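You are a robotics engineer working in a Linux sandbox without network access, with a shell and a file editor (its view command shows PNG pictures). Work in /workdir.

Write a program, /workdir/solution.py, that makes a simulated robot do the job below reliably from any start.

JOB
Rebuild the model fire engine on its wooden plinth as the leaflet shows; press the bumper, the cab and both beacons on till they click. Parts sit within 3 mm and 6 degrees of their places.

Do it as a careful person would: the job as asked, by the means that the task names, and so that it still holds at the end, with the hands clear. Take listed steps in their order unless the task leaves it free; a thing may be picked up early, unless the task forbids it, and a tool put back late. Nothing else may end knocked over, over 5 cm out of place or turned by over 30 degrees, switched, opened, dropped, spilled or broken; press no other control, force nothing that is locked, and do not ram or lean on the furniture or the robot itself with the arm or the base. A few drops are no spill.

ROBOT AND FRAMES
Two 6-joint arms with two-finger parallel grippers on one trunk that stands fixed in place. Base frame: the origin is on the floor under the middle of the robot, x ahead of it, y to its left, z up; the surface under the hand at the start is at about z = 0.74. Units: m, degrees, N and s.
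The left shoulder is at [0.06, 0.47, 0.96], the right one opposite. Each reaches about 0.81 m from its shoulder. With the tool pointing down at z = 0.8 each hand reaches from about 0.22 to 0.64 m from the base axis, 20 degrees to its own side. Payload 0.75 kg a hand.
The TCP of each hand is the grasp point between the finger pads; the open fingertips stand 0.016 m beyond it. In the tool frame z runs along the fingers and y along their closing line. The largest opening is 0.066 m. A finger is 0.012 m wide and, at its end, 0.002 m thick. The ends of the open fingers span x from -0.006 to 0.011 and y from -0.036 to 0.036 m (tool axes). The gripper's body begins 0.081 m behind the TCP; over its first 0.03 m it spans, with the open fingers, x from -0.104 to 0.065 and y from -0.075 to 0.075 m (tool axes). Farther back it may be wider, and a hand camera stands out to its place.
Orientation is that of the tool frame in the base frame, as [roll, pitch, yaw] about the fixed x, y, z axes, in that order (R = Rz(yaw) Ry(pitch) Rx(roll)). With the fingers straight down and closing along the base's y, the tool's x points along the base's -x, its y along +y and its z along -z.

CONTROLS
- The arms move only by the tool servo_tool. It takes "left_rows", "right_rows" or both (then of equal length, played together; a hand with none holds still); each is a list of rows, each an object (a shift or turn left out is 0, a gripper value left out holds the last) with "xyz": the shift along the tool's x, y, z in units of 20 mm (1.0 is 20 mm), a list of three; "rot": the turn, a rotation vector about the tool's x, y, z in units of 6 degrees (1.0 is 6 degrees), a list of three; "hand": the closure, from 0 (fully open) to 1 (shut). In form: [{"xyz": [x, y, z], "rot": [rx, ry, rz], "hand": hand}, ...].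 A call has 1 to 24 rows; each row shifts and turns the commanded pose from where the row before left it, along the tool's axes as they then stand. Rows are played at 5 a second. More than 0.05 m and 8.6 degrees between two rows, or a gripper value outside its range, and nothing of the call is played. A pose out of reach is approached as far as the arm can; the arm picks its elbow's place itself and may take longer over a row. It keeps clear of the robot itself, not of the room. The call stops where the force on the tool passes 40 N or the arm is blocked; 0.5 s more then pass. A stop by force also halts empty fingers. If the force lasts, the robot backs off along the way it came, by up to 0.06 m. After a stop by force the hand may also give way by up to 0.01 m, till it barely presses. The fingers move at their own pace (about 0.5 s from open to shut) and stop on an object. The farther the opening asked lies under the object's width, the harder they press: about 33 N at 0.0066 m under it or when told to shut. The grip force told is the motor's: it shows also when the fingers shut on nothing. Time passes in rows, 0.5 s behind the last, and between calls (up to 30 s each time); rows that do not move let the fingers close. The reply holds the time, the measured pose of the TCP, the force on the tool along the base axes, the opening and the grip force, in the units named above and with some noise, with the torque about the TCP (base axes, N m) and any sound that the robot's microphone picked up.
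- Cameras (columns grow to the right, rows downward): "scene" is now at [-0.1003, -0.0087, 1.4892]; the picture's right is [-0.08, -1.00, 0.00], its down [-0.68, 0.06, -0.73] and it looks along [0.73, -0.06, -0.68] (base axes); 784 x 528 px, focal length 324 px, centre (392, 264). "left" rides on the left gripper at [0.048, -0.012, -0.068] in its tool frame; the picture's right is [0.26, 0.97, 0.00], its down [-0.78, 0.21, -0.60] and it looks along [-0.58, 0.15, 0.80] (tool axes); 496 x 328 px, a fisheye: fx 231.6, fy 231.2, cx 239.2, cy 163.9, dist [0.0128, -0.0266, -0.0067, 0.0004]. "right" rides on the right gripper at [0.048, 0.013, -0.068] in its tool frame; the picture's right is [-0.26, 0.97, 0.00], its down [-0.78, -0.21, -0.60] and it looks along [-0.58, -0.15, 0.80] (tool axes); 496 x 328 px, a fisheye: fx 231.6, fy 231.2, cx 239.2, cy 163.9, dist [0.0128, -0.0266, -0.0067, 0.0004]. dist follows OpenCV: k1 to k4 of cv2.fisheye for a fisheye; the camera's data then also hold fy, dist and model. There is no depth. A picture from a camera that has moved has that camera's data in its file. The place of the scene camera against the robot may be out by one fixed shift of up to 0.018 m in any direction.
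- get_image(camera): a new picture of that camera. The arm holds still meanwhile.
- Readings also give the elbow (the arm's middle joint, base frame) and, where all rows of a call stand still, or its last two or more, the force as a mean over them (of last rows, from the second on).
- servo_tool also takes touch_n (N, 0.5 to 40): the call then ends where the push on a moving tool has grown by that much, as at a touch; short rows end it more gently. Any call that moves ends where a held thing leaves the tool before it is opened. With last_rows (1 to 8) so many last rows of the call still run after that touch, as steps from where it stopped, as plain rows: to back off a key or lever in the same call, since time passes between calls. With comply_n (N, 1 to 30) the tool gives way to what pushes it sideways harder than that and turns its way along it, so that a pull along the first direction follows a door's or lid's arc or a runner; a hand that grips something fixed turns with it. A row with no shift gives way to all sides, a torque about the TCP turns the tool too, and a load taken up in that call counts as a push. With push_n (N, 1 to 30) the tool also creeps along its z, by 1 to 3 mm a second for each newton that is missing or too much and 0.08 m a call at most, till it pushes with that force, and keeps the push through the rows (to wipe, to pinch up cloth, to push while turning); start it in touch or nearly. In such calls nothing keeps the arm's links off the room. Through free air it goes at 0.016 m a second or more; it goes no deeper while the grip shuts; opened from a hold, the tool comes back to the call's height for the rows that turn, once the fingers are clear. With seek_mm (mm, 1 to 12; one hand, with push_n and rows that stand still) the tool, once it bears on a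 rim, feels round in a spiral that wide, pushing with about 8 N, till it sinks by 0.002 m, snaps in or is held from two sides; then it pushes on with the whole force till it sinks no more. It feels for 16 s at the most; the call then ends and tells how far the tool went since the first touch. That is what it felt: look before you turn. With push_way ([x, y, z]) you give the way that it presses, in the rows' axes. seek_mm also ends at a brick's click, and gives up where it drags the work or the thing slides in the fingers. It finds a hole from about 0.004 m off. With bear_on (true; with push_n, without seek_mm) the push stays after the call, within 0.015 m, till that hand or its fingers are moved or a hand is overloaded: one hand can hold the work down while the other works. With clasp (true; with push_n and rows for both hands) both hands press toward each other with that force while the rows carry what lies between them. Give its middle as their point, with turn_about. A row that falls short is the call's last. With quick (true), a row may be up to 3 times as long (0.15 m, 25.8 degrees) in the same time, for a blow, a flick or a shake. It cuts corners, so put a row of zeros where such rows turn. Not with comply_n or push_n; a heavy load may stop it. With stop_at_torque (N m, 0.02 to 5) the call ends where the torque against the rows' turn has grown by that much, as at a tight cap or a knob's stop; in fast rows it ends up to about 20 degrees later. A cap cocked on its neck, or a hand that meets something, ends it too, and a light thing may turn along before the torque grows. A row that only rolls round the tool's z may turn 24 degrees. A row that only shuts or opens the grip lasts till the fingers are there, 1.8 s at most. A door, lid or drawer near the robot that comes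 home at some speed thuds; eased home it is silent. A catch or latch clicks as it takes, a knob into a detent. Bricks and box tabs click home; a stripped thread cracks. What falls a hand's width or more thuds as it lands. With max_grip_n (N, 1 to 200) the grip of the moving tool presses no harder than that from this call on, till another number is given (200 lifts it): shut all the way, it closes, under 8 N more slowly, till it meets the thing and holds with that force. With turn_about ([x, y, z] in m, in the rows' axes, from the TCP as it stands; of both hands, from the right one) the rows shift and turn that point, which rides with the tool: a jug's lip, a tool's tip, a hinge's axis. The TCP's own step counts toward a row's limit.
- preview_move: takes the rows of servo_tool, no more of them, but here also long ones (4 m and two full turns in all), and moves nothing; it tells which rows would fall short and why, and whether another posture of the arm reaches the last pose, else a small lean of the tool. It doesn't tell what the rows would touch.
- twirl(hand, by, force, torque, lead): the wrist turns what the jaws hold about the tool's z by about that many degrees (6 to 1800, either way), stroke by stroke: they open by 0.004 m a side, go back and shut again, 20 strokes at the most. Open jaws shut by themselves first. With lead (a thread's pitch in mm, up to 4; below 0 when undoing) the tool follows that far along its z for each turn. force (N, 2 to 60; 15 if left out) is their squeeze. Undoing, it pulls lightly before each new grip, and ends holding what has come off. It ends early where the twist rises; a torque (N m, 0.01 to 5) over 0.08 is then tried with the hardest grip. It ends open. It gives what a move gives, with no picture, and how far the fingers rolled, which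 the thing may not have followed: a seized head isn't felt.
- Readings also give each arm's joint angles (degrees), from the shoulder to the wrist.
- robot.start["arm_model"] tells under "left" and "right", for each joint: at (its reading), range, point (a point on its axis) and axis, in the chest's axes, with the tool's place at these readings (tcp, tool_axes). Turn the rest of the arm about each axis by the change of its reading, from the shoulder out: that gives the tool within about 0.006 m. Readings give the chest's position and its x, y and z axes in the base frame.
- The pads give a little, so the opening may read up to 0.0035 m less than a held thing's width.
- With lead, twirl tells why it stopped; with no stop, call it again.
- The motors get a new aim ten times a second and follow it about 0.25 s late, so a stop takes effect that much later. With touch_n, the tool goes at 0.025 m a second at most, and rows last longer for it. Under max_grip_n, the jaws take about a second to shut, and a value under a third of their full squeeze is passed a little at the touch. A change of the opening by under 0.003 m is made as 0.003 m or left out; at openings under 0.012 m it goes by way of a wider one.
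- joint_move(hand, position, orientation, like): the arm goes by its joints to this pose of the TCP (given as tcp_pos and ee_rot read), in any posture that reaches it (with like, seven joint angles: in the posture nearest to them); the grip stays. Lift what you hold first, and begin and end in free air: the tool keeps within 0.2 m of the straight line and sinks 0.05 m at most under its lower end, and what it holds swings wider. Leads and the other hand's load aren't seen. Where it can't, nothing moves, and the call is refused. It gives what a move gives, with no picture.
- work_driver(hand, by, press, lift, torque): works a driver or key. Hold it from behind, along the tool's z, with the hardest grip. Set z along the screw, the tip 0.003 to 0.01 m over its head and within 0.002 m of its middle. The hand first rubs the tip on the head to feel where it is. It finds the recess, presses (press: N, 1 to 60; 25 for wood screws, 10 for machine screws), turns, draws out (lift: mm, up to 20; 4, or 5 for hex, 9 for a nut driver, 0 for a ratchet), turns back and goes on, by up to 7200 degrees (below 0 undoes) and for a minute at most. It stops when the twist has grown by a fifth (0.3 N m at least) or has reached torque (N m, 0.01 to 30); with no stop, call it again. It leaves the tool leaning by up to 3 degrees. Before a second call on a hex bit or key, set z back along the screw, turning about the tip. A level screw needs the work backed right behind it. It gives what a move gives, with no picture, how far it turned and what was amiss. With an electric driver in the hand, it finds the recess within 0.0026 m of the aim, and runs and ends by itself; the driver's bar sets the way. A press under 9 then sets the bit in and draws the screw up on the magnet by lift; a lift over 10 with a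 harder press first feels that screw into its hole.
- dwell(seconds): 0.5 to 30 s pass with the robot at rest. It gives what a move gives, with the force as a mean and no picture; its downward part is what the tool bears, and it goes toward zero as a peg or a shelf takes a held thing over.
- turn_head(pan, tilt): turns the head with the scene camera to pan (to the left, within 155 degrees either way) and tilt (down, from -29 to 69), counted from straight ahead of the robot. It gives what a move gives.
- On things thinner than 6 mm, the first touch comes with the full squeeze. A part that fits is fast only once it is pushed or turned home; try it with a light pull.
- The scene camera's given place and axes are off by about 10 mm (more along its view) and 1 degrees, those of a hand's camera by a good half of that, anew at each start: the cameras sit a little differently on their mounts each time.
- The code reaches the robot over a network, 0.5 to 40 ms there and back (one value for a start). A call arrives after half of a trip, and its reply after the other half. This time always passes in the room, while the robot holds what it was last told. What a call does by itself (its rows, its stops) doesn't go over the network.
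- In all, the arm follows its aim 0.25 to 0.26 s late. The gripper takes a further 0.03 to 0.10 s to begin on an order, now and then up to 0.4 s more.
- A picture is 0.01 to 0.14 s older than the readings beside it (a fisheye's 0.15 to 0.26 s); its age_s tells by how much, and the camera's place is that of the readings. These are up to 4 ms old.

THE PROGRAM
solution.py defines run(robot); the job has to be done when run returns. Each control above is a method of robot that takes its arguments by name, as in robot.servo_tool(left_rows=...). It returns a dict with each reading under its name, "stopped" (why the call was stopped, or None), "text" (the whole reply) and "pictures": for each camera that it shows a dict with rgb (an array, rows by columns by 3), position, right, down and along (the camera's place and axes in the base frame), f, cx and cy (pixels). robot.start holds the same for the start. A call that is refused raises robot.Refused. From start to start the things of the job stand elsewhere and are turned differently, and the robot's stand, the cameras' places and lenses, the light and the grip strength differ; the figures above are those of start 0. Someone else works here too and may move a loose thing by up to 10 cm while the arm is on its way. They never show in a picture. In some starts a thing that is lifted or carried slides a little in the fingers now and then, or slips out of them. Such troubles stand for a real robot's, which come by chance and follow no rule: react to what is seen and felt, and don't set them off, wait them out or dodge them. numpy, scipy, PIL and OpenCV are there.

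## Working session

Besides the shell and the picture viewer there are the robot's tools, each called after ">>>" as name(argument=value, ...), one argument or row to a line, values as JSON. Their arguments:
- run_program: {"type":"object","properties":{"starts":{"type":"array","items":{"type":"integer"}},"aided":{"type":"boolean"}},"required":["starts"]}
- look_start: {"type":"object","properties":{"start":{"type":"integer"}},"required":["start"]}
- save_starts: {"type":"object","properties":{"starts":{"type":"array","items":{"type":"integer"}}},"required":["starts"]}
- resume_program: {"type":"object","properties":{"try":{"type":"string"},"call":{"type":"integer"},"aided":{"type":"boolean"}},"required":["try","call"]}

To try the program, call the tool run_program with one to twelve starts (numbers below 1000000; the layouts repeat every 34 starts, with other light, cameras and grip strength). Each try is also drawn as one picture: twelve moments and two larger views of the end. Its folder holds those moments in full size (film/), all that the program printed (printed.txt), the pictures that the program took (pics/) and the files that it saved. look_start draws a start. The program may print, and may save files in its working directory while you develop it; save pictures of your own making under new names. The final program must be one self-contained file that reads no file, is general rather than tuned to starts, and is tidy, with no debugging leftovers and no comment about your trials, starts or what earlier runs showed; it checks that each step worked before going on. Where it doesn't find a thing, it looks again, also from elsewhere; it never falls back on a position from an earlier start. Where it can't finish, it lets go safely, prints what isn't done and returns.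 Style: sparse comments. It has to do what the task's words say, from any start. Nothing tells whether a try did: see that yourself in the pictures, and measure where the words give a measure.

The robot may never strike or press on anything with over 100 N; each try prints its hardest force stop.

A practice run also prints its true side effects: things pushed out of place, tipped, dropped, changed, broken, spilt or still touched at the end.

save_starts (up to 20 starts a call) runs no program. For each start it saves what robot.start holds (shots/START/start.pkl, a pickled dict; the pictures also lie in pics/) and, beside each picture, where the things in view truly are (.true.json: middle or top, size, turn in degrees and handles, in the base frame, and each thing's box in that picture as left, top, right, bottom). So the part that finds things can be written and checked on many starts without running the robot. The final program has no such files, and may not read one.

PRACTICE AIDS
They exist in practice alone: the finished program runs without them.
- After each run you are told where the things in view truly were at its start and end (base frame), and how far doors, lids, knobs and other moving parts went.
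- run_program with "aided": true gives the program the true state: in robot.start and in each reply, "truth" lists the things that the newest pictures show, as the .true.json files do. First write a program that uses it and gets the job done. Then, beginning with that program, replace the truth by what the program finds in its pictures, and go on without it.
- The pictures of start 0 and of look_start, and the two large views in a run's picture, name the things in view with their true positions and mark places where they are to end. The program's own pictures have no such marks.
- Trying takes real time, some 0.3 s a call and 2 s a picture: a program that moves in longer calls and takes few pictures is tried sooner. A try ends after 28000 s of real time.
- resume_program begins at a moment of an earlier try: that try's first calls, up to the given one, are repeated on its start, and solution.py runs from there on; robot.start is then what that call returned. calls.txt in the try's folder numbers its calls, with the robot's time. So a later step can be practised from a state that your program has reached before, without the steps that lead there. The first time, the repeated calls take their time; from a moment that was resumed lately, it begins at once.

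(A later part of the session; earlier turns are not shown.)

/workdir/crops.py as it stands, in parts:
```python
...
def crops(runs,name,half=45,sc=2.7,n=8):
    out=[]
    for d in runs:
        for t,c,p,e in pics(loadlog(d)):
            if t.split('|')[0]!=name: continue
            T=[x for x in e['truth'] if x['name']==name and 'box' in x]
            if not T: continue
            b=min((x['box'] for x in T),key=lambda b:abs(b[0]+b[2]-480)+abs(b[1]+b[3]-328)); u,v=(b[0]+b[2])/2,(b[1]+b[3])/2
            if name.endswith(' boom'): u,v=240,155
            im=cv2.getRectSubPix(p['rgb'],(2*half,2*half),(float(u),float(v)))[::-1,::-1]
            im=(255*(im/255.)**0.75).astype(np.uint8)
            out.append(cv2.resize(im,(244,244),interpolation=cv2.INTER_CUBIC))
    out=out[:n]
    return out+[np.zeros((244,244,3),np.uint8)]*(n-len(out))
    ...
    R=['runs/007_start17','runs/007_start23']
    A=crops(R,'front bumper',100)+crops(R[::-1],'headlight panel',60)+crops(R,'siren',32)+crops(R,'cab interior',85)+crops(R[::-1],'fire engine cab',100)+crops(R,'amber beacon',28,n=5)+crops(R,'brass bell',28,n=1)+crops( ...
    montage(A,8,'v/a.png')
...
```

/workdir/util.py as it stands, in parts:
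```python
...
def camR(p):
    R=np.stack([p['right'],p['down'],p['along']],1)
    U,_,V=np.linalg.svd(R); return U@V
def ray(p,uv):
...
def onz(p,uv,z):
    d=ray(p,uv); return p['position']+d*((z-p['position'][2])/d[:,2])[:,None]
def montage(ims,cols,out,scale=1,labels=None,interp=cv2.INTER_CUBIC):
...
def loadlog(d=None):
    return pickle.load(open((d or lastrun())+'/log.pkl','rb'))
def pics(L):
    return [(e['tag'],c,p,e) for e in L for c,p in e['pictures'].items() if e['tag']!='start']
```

View /workdir/v/a.png

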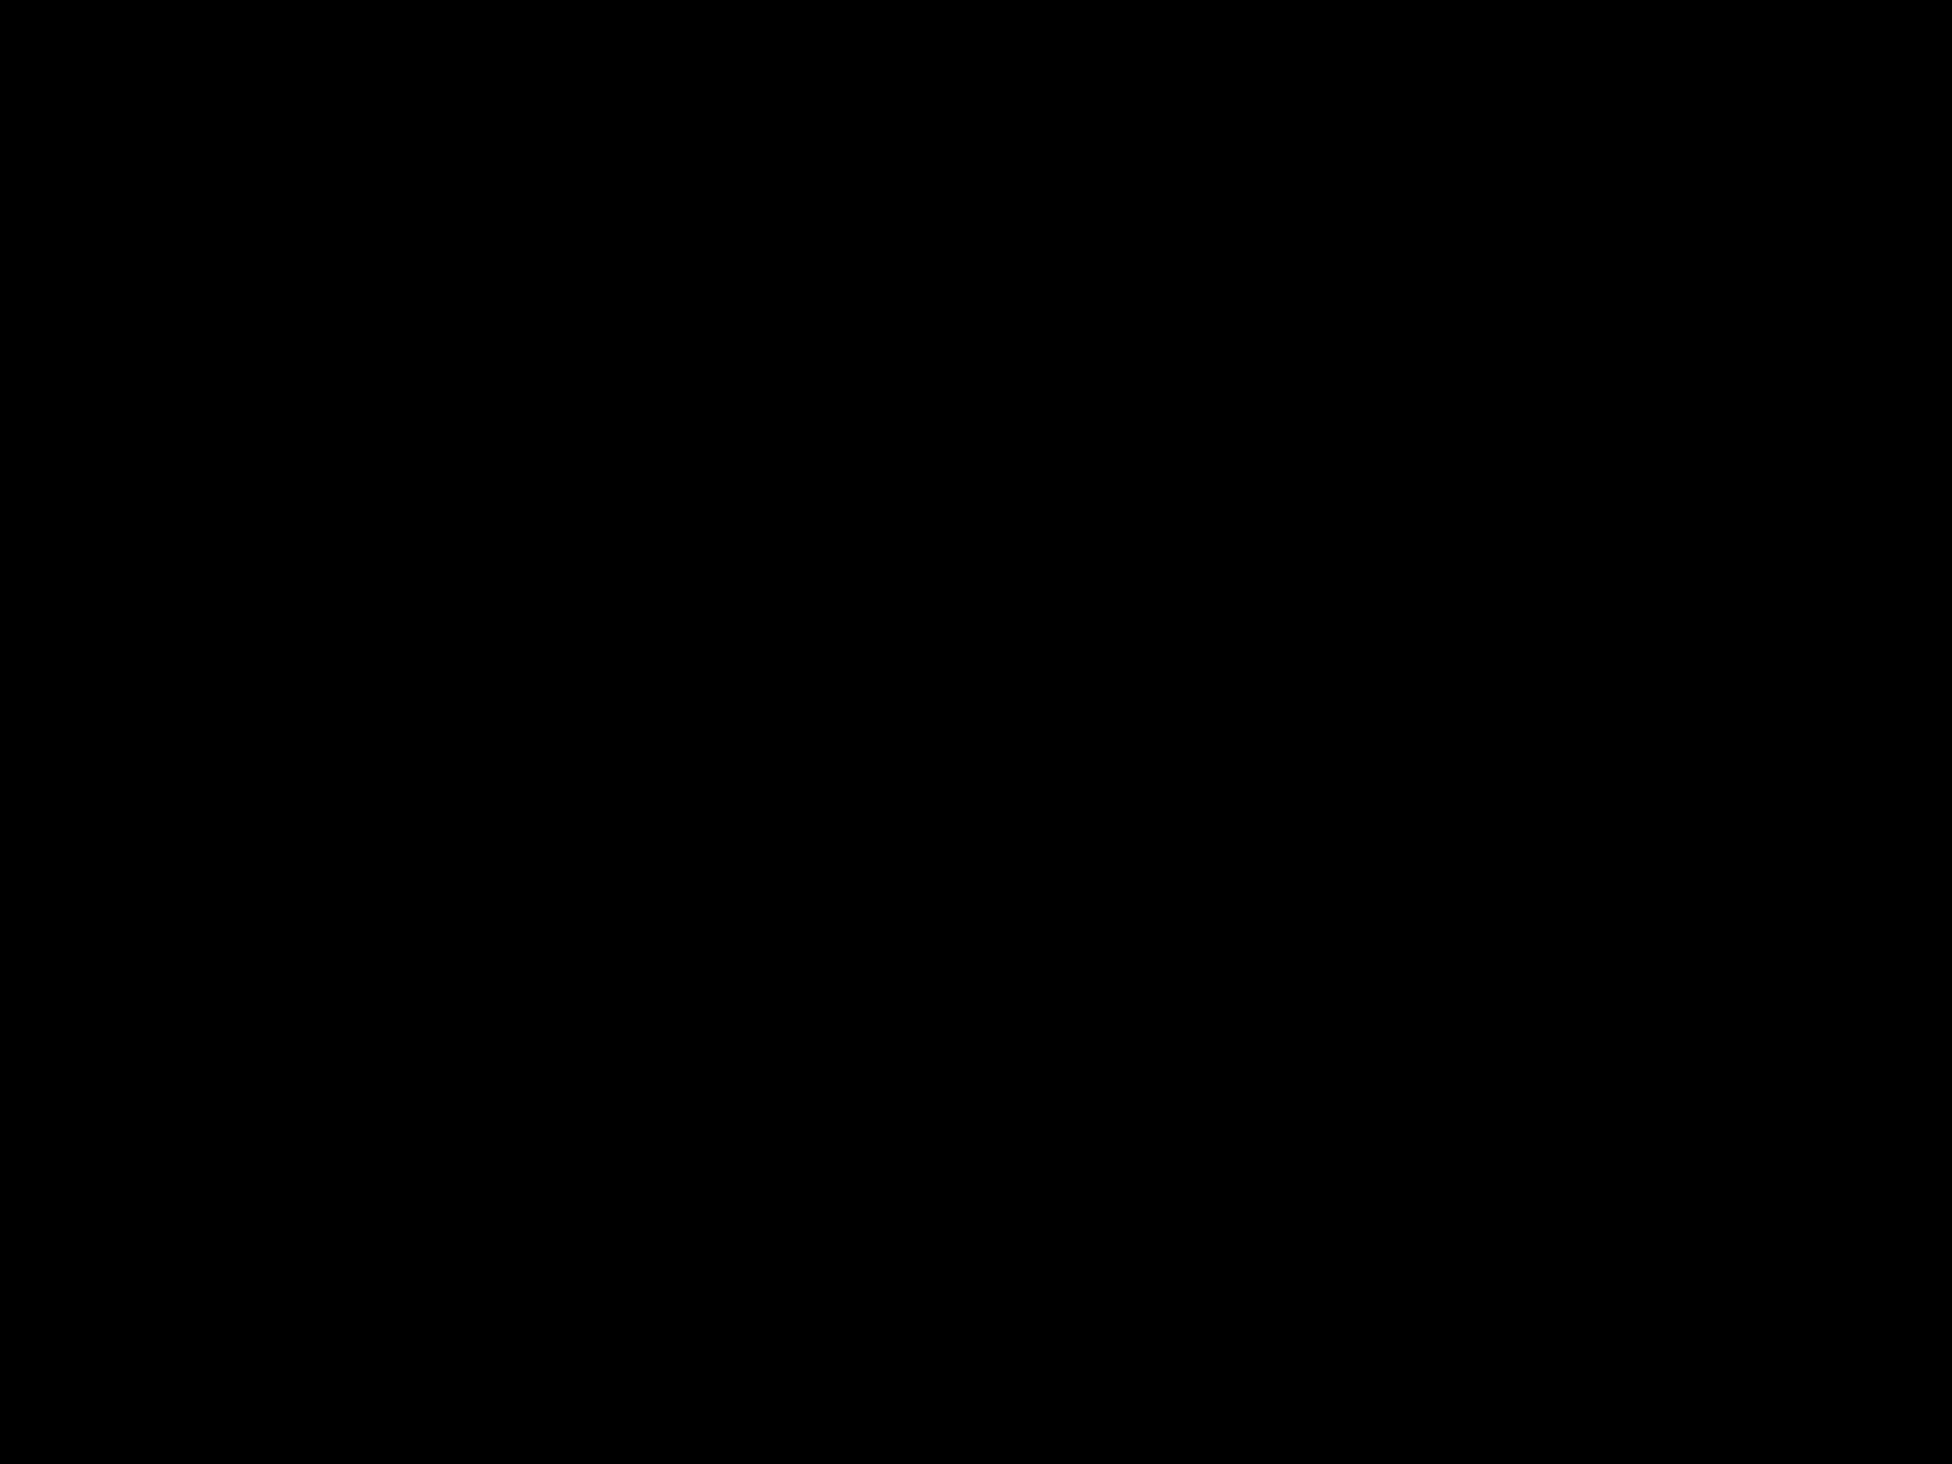

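View /workdir/v/b.png

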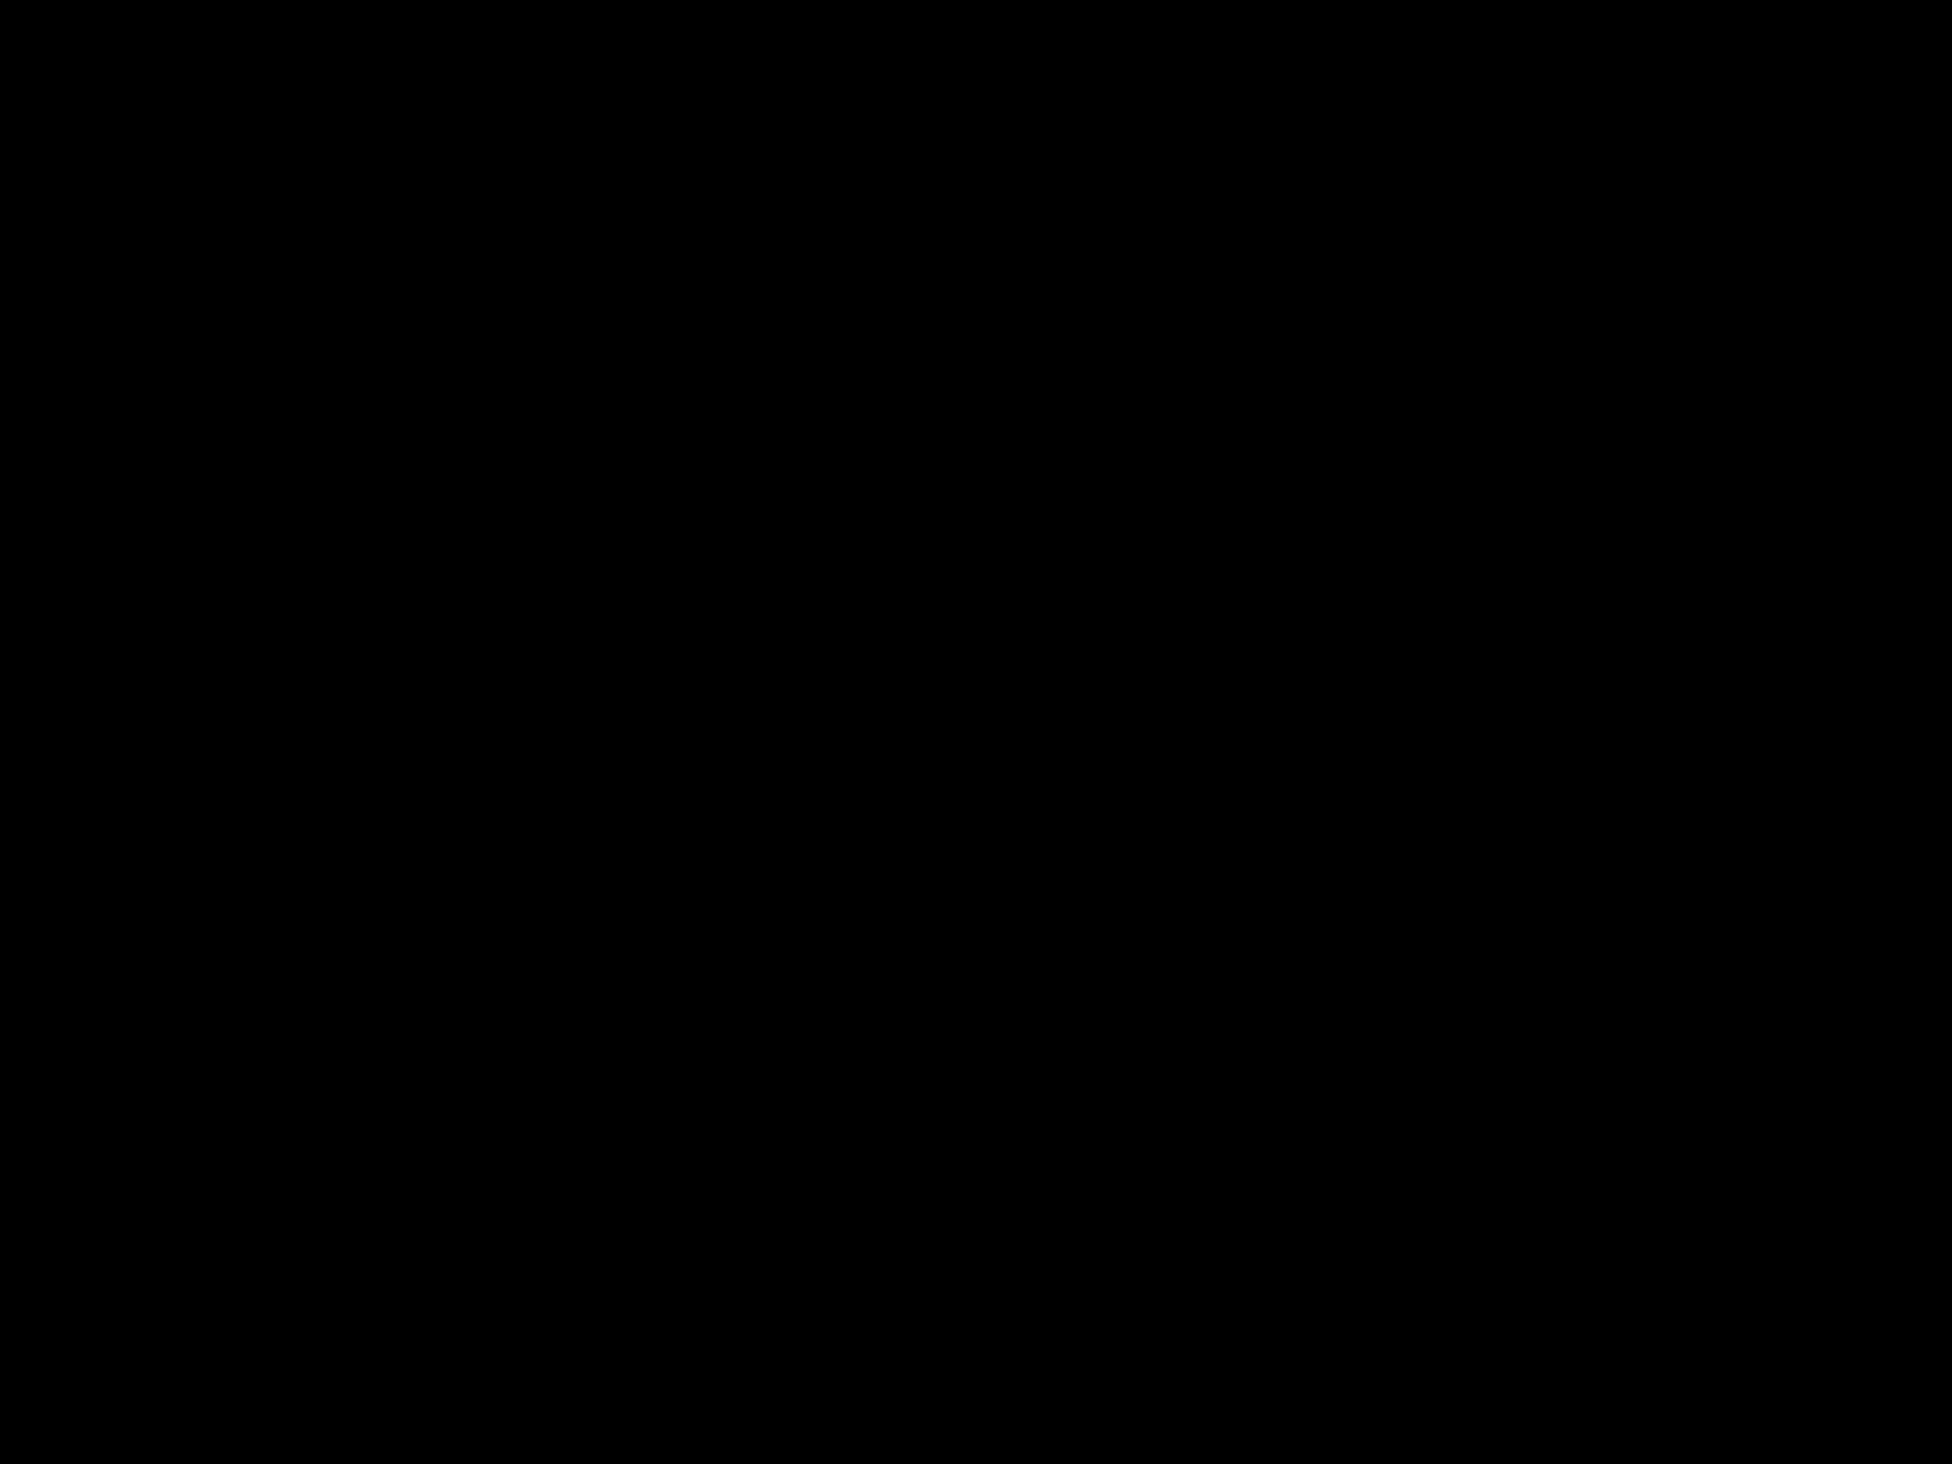

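```bash
cd /workdir; python3 -c "
from util import *
P=pics(loadlog('runs/007_start17'))
t,c,p,e=P[20]; print(t,e['truth'][:2], list(p))
"; ls runs/007_start17/pics | head -14 | tail -6
cat >> util.py <<'E'
def proj(p,X):
    X=(np.atleast_2d(X)-p['position'])@camR(p)
    if p.get('model')=='fisheye':
        r=np.hypot(X[:,0],X[:,1]); t=np.arctan2(r,X[:,2]); t2=t*t; k=p['dist']
        s=t*(1+t2*(k[0]+t2*(k[1]+t2*(k[2]+t2*k[3]))))/np.maximum(r,1e-9)
    else: s=1/X[:,2]
    return np.stack([X[:,0]*s*p['f']+p['cx'],X[:,1]*s*p.get('fy',p['f'])+p['cy']],1)
E
python3 - <<'E'
import re
s=open('/workdir/crops.py').read()
s=s.replace(" and 'box' in x]","]")
s=s.replace("b=min((x['box'] for x in T),key=lambda b:abs(b[0]+b[2]-480)+abs(b[1]+b[3]-328)); u,v=(b[0]+b[2])/2,(b[1]+b[3])/2","u,v=min((proj(p,x['centre'])[0] for x in T),key=lambda b:abs(b[0]-240)+abs(b[1]-164))")
s=s.replace("'siren',32","'siren',42").replace("28,n","40,n")
open('/workdir/crops.py','w').write(s)
E
python3 crops.py; python3 -c "
import cv2; print(cv2.imread('/workdir/v/a.png').mean())"
```

```text
siren|65|25 [{'name': 'fire engine chassis', 'centre': [0.493, -0.048, 0.784], 'size': [0.392, 0.112, 0.072], 'yaw': -90.0, 'tilt': 0, 'foot_top_z': [0.748, 0.82]}, {'name': 'headlight panel', 'centre': [0.583, 0.07, 0.757], 'size': [0.008, 0.04, 0.019], 'yaw': 174.0, 'tilt': 0, 'foot_top_z': [0.748, 0.767]}] ['position', 'right', 'down', 'along', 'f', 'cx', 'cy', 'fy', 'dist', 'model', 'age_s', 'rgb']
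004_left.json
004_left.png
005_right.json
005_right.png
007_left.json
007_left.png
103.39893136552301
```

View /workdir/v/a.png

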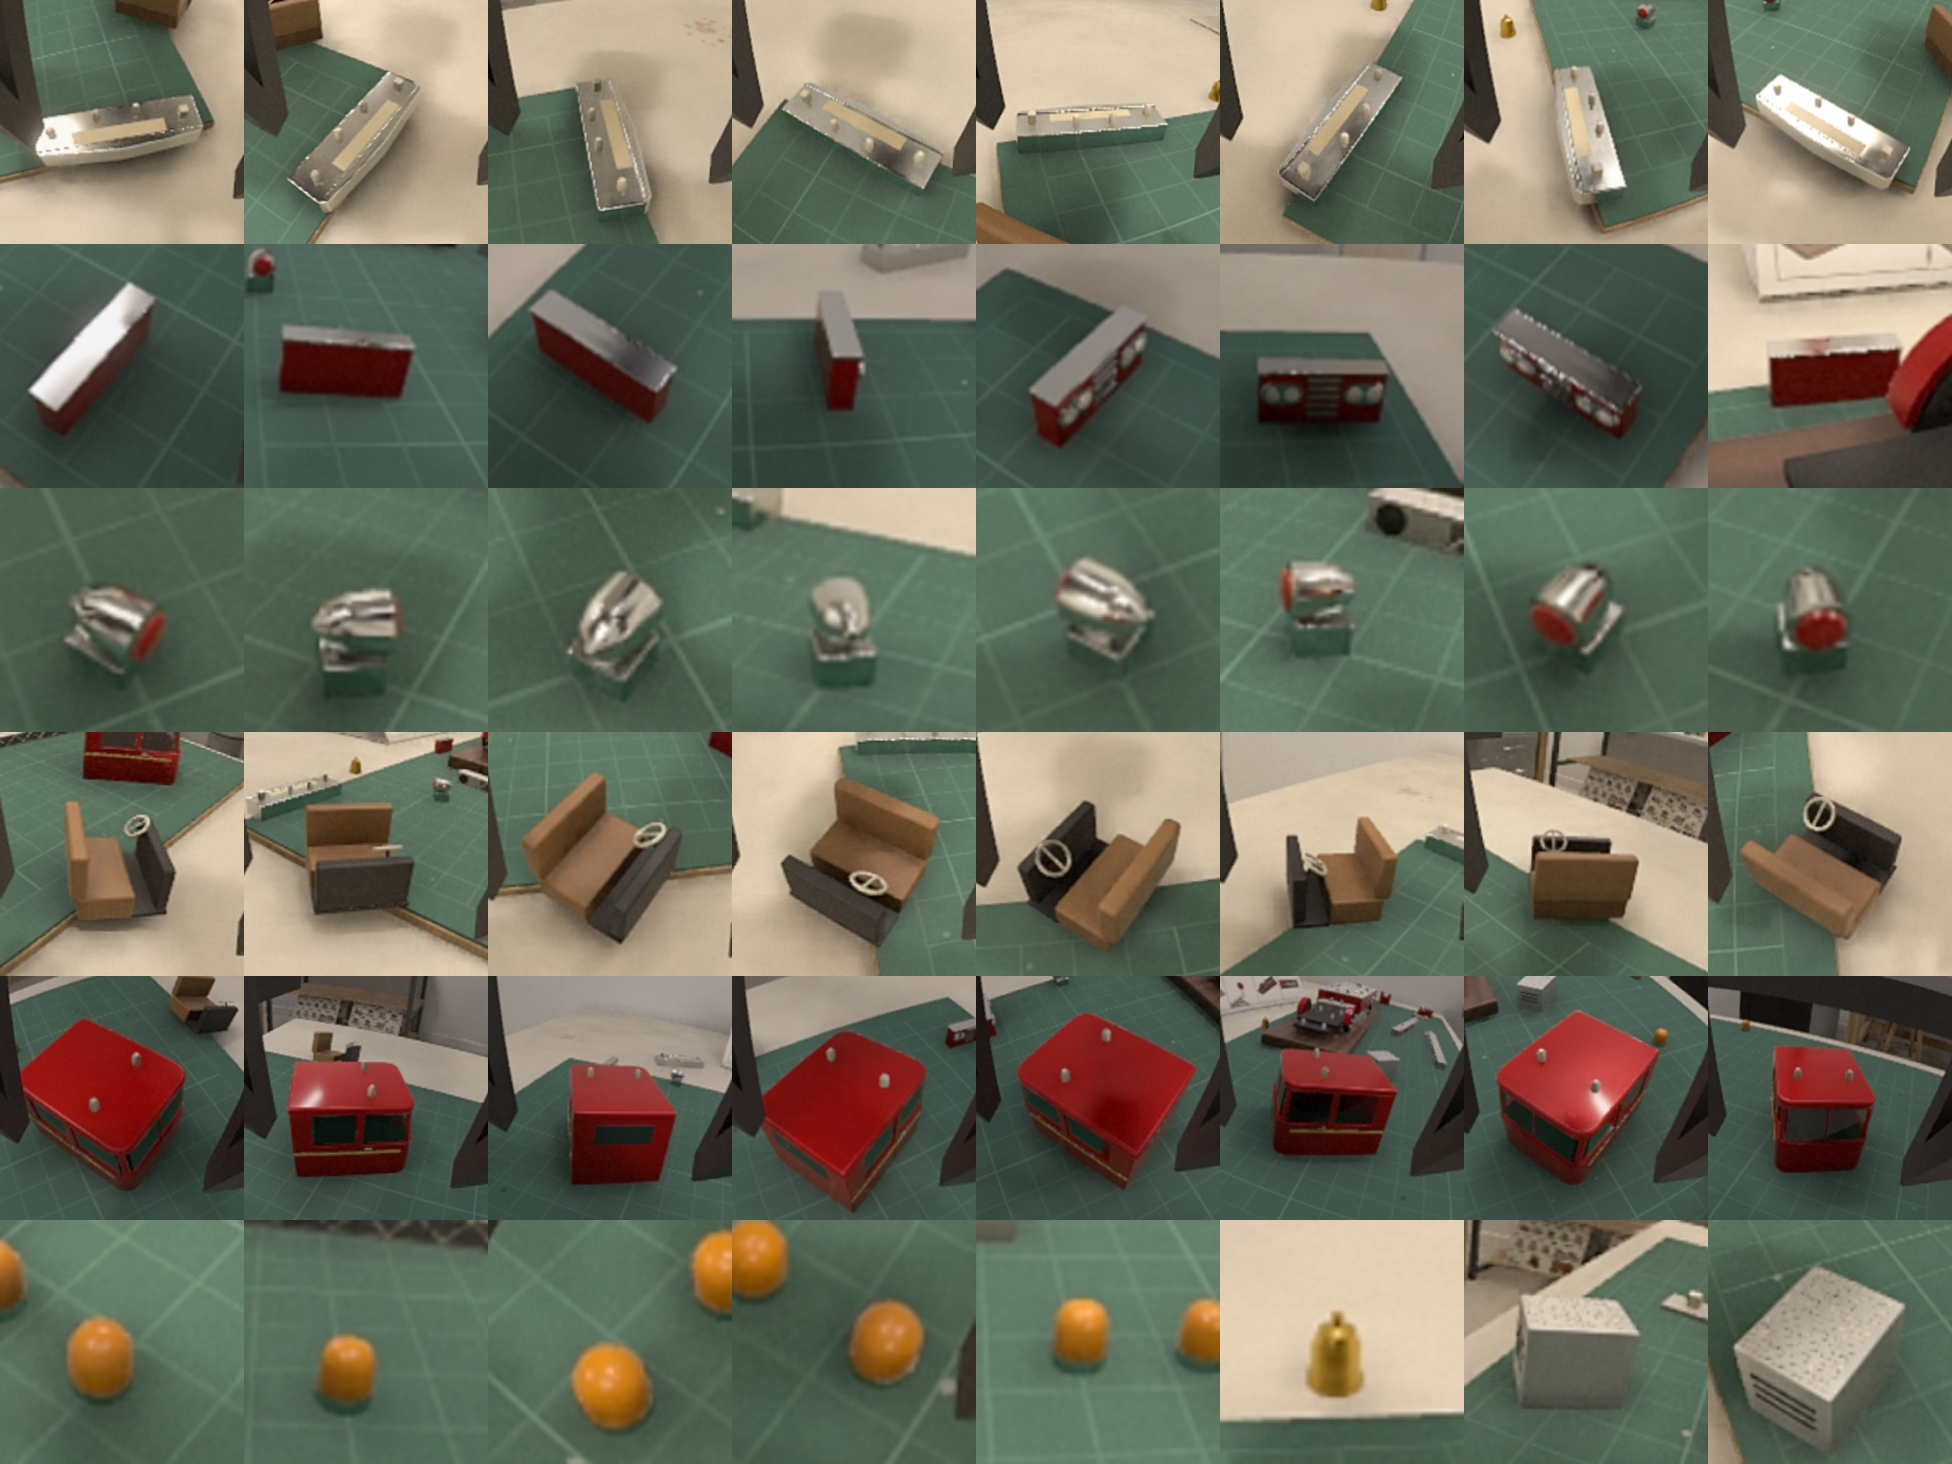

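View /workdir/v/b.png

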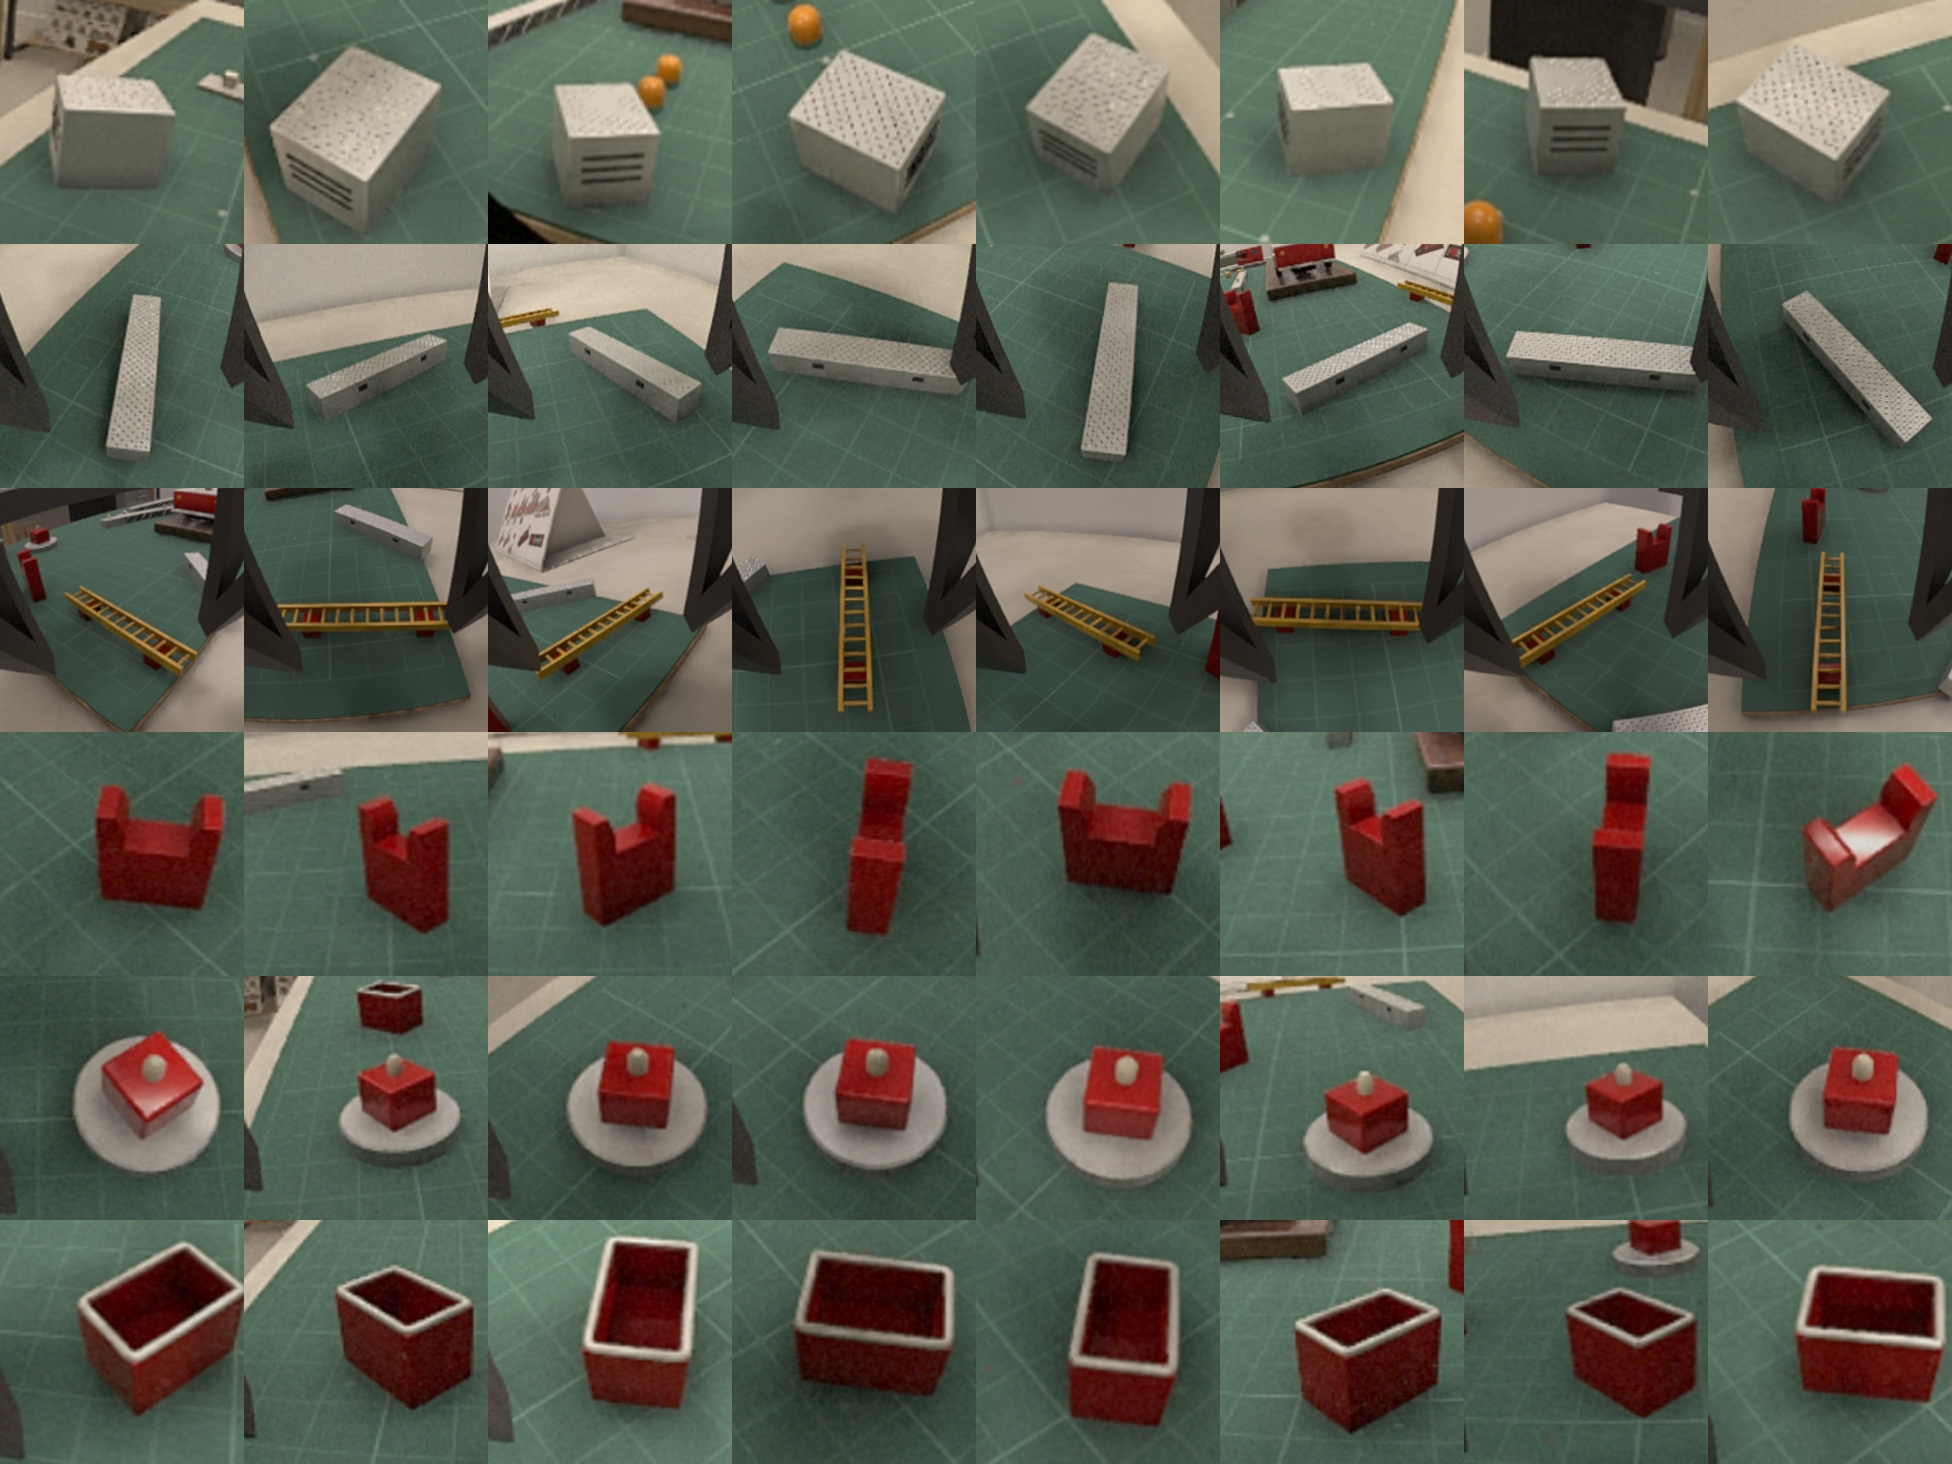

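```bash
cd /workdir; python3 -c "
from util import *
P=pics(loadlog('runs/007_start17'))
B=[p['rgb'][::-1,::-1] for t,c,p,e in P if t.startswith('front bumper')]
A=[cv2.resize(B[i][90:250,130:370],(660,440),interpolation=cv2.INTER_CUBIC) for i in (0,3,4)]
M=[p['rgb'][::-1,::-1] for t,c,p,e in P if t.startswith('main boom')]
N=[p['rgb'][::-1,::-1] for t,c,p,e in P if t.startswith('basket boom')]
A+=[cv2.resize(M[i][50:290,70:430],(660,440),interpolation=cv2.INTER_CUBIC) for i in (1,3,6)]
A+=[cv2.resize(N[i][50:290,70:430],(660,440),interpolation=cv2.INTER_CUBIC) for i in (1,3,6)]
montage(A,3,'v/a.png')
"
```

```text
(no output)
```

View /workdir/v/a.png

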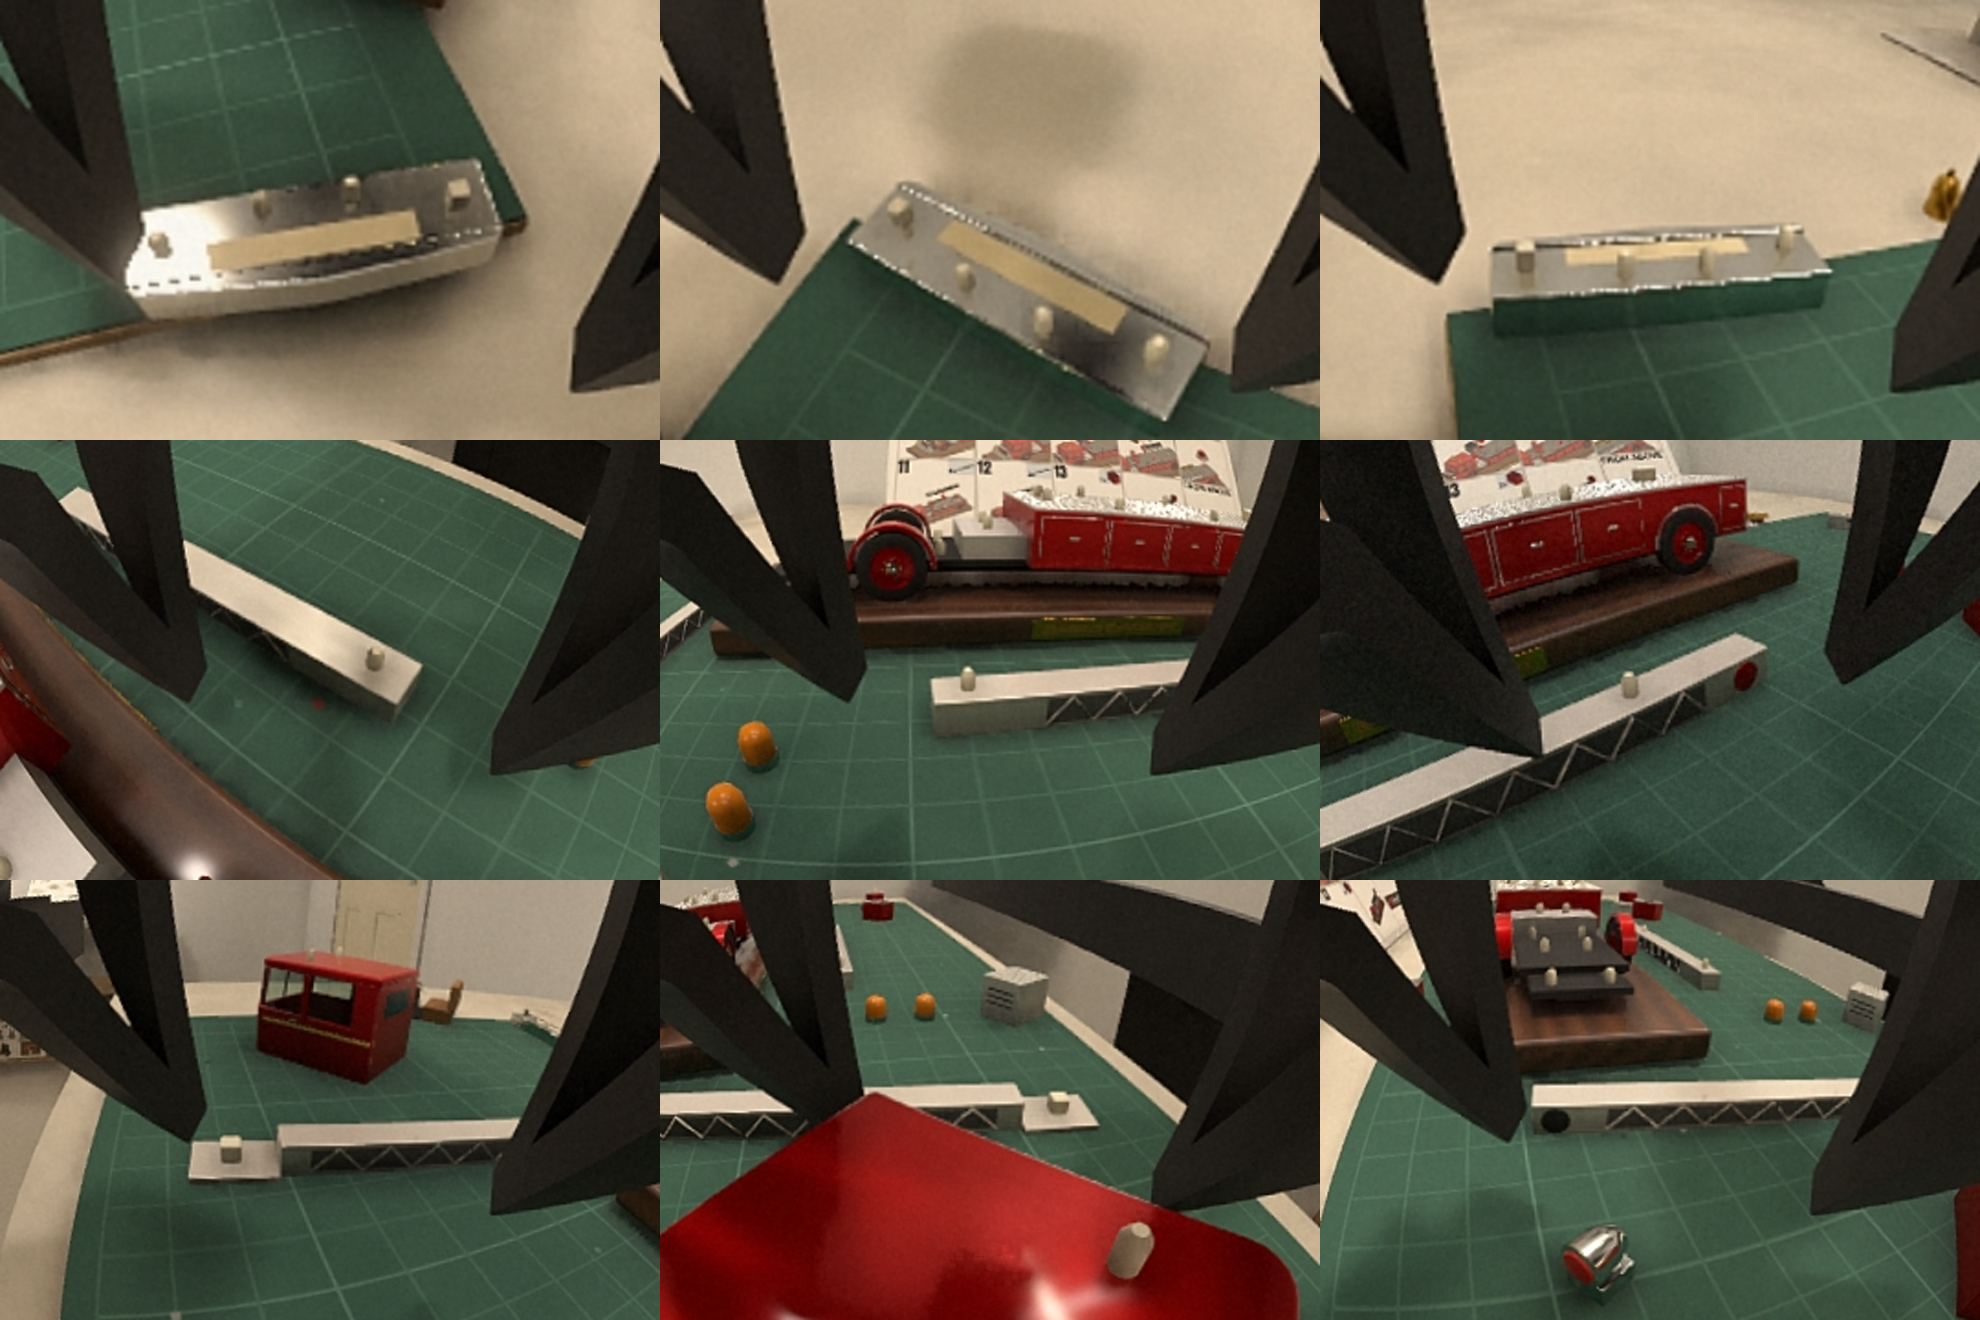

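```bash
cd /workdir
cat > g1.py <<'E'
from util import *
from scipy.optimize import least_squares
def ridges(p):
    im=p['rgb'].astype(np.float32); s=cv2.GaussianBlur(im,(0,0),1.5)
    green=(s[...,1]>1.12*s[...,0])&(s[...,1]>25)
    green=cv2.erode(cv2.morphologyEx(green.astype(np.uint8),cv2.MORPH_CLOSE,np.ones((3,3))),np.ones((7,7)))>0
    g=cv2.GaussianBlur(np.log(im.sum(2)+10),(0,0),1.2)
    D=lambda a,i,j: cv2.Sobel(a,5,i,j)/(8 if i+j==1 else 4)
    gx,gy,xx,xy,yy=D(g,1,0),D(g,0,1),D(g,2,0),D(g,1,1),D(g,0,2)
    lam=(xx+yy)/2-np.hypot((xx-yy)/2,xy)
    w=np.maximum(-lam,0)
    th=0.5*np.arctan2(cv2.GaussianBlur(-2*xy*w,(0,0),2.5),cv2.GaussianBlur((yy-xx)*w,(0,0),2.5))
    nx,ny=np.cos(th),np.sin(th); cur=xx*nx*nx+2*xy*nx*ny+yy*ny*ny
    t=-(gx*nx+gy*ny)/np.minimum(cur,-1e-6)
    m=green&(np.abs(t)<0.55)&(-cur>0.006)
    v,u=np.nonzero(m)
    return np.stack([u+t[m]*nx[m],v+t[m]*ny[m]],1),np.stack([-ny[m],nx[m]],1),-cur[m]
def orientfit(p,yaw=0):
    uv,tg,w=ridges(p); a=ray(p,uv); n=np.cross(a,ray(p,uv+tg)); n/=np.linalg.norm(n,axis=1,keepdims=True)
    R=np.eye(3)
    for sc in (0.12,0.08,0.05,0.04,0.03,0.03):
        m=n@R.T; k=np.abs(m[:,:2]).argmin(1); r=m[np.arange(len(m)),k]; J=np.cross(m,np.eye(3)[k]); W=np.minimum(w,0.02)/(1+(r/sc)**2)**2
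        R=Rot.from_rotvec(-np.linalg.solve(J.T@(J*W[:,None]),J.T@(W*r))).as_matrix()@R
    return R
if __name__=='__main__':
    P=pics(loadlog('runs/007_start17')); out=[]
    for i in (1,2,40,100):
        t,c,p,e=P[i]; R=orientfit(p); print(t,Rot.from_matrix(R).as_rotvec(degrees=True).round(2))
        q=dict(p); [q.__setitem__(k,R@p[k]) for k in('right','down','along')]
        c0=onz(q,[240,140],0.748)[0]
        X,Y=np.meshgrid(np.arange(-0.2,0.2,0.0005),np.arange(-0.15,0.15,0.0005))
        uv=proj(q,np.stack([c0[0]-Y.ravel(),c0[1]-X.ravel(),0*X.ravel()+0.748],1)).reshape(*X.shape,2).astype(np.float32)
        out.append(np.clip(cv2.remap(p['rgb'],uv,None,cv2.INTER_CUBIC)*1.6,0,255).astype(np.uint8))
    montage(out,2,'v/a.png')
E
python3 g1.py
```

```text
home [-0.28  2.59 -1.27]
home [-4.12 -0.29  2.25]
main boom|290|0 [-0.63  0.66 -0.91]
boom cradle|200|0 [-2.5   2.59  3.3 ]
```

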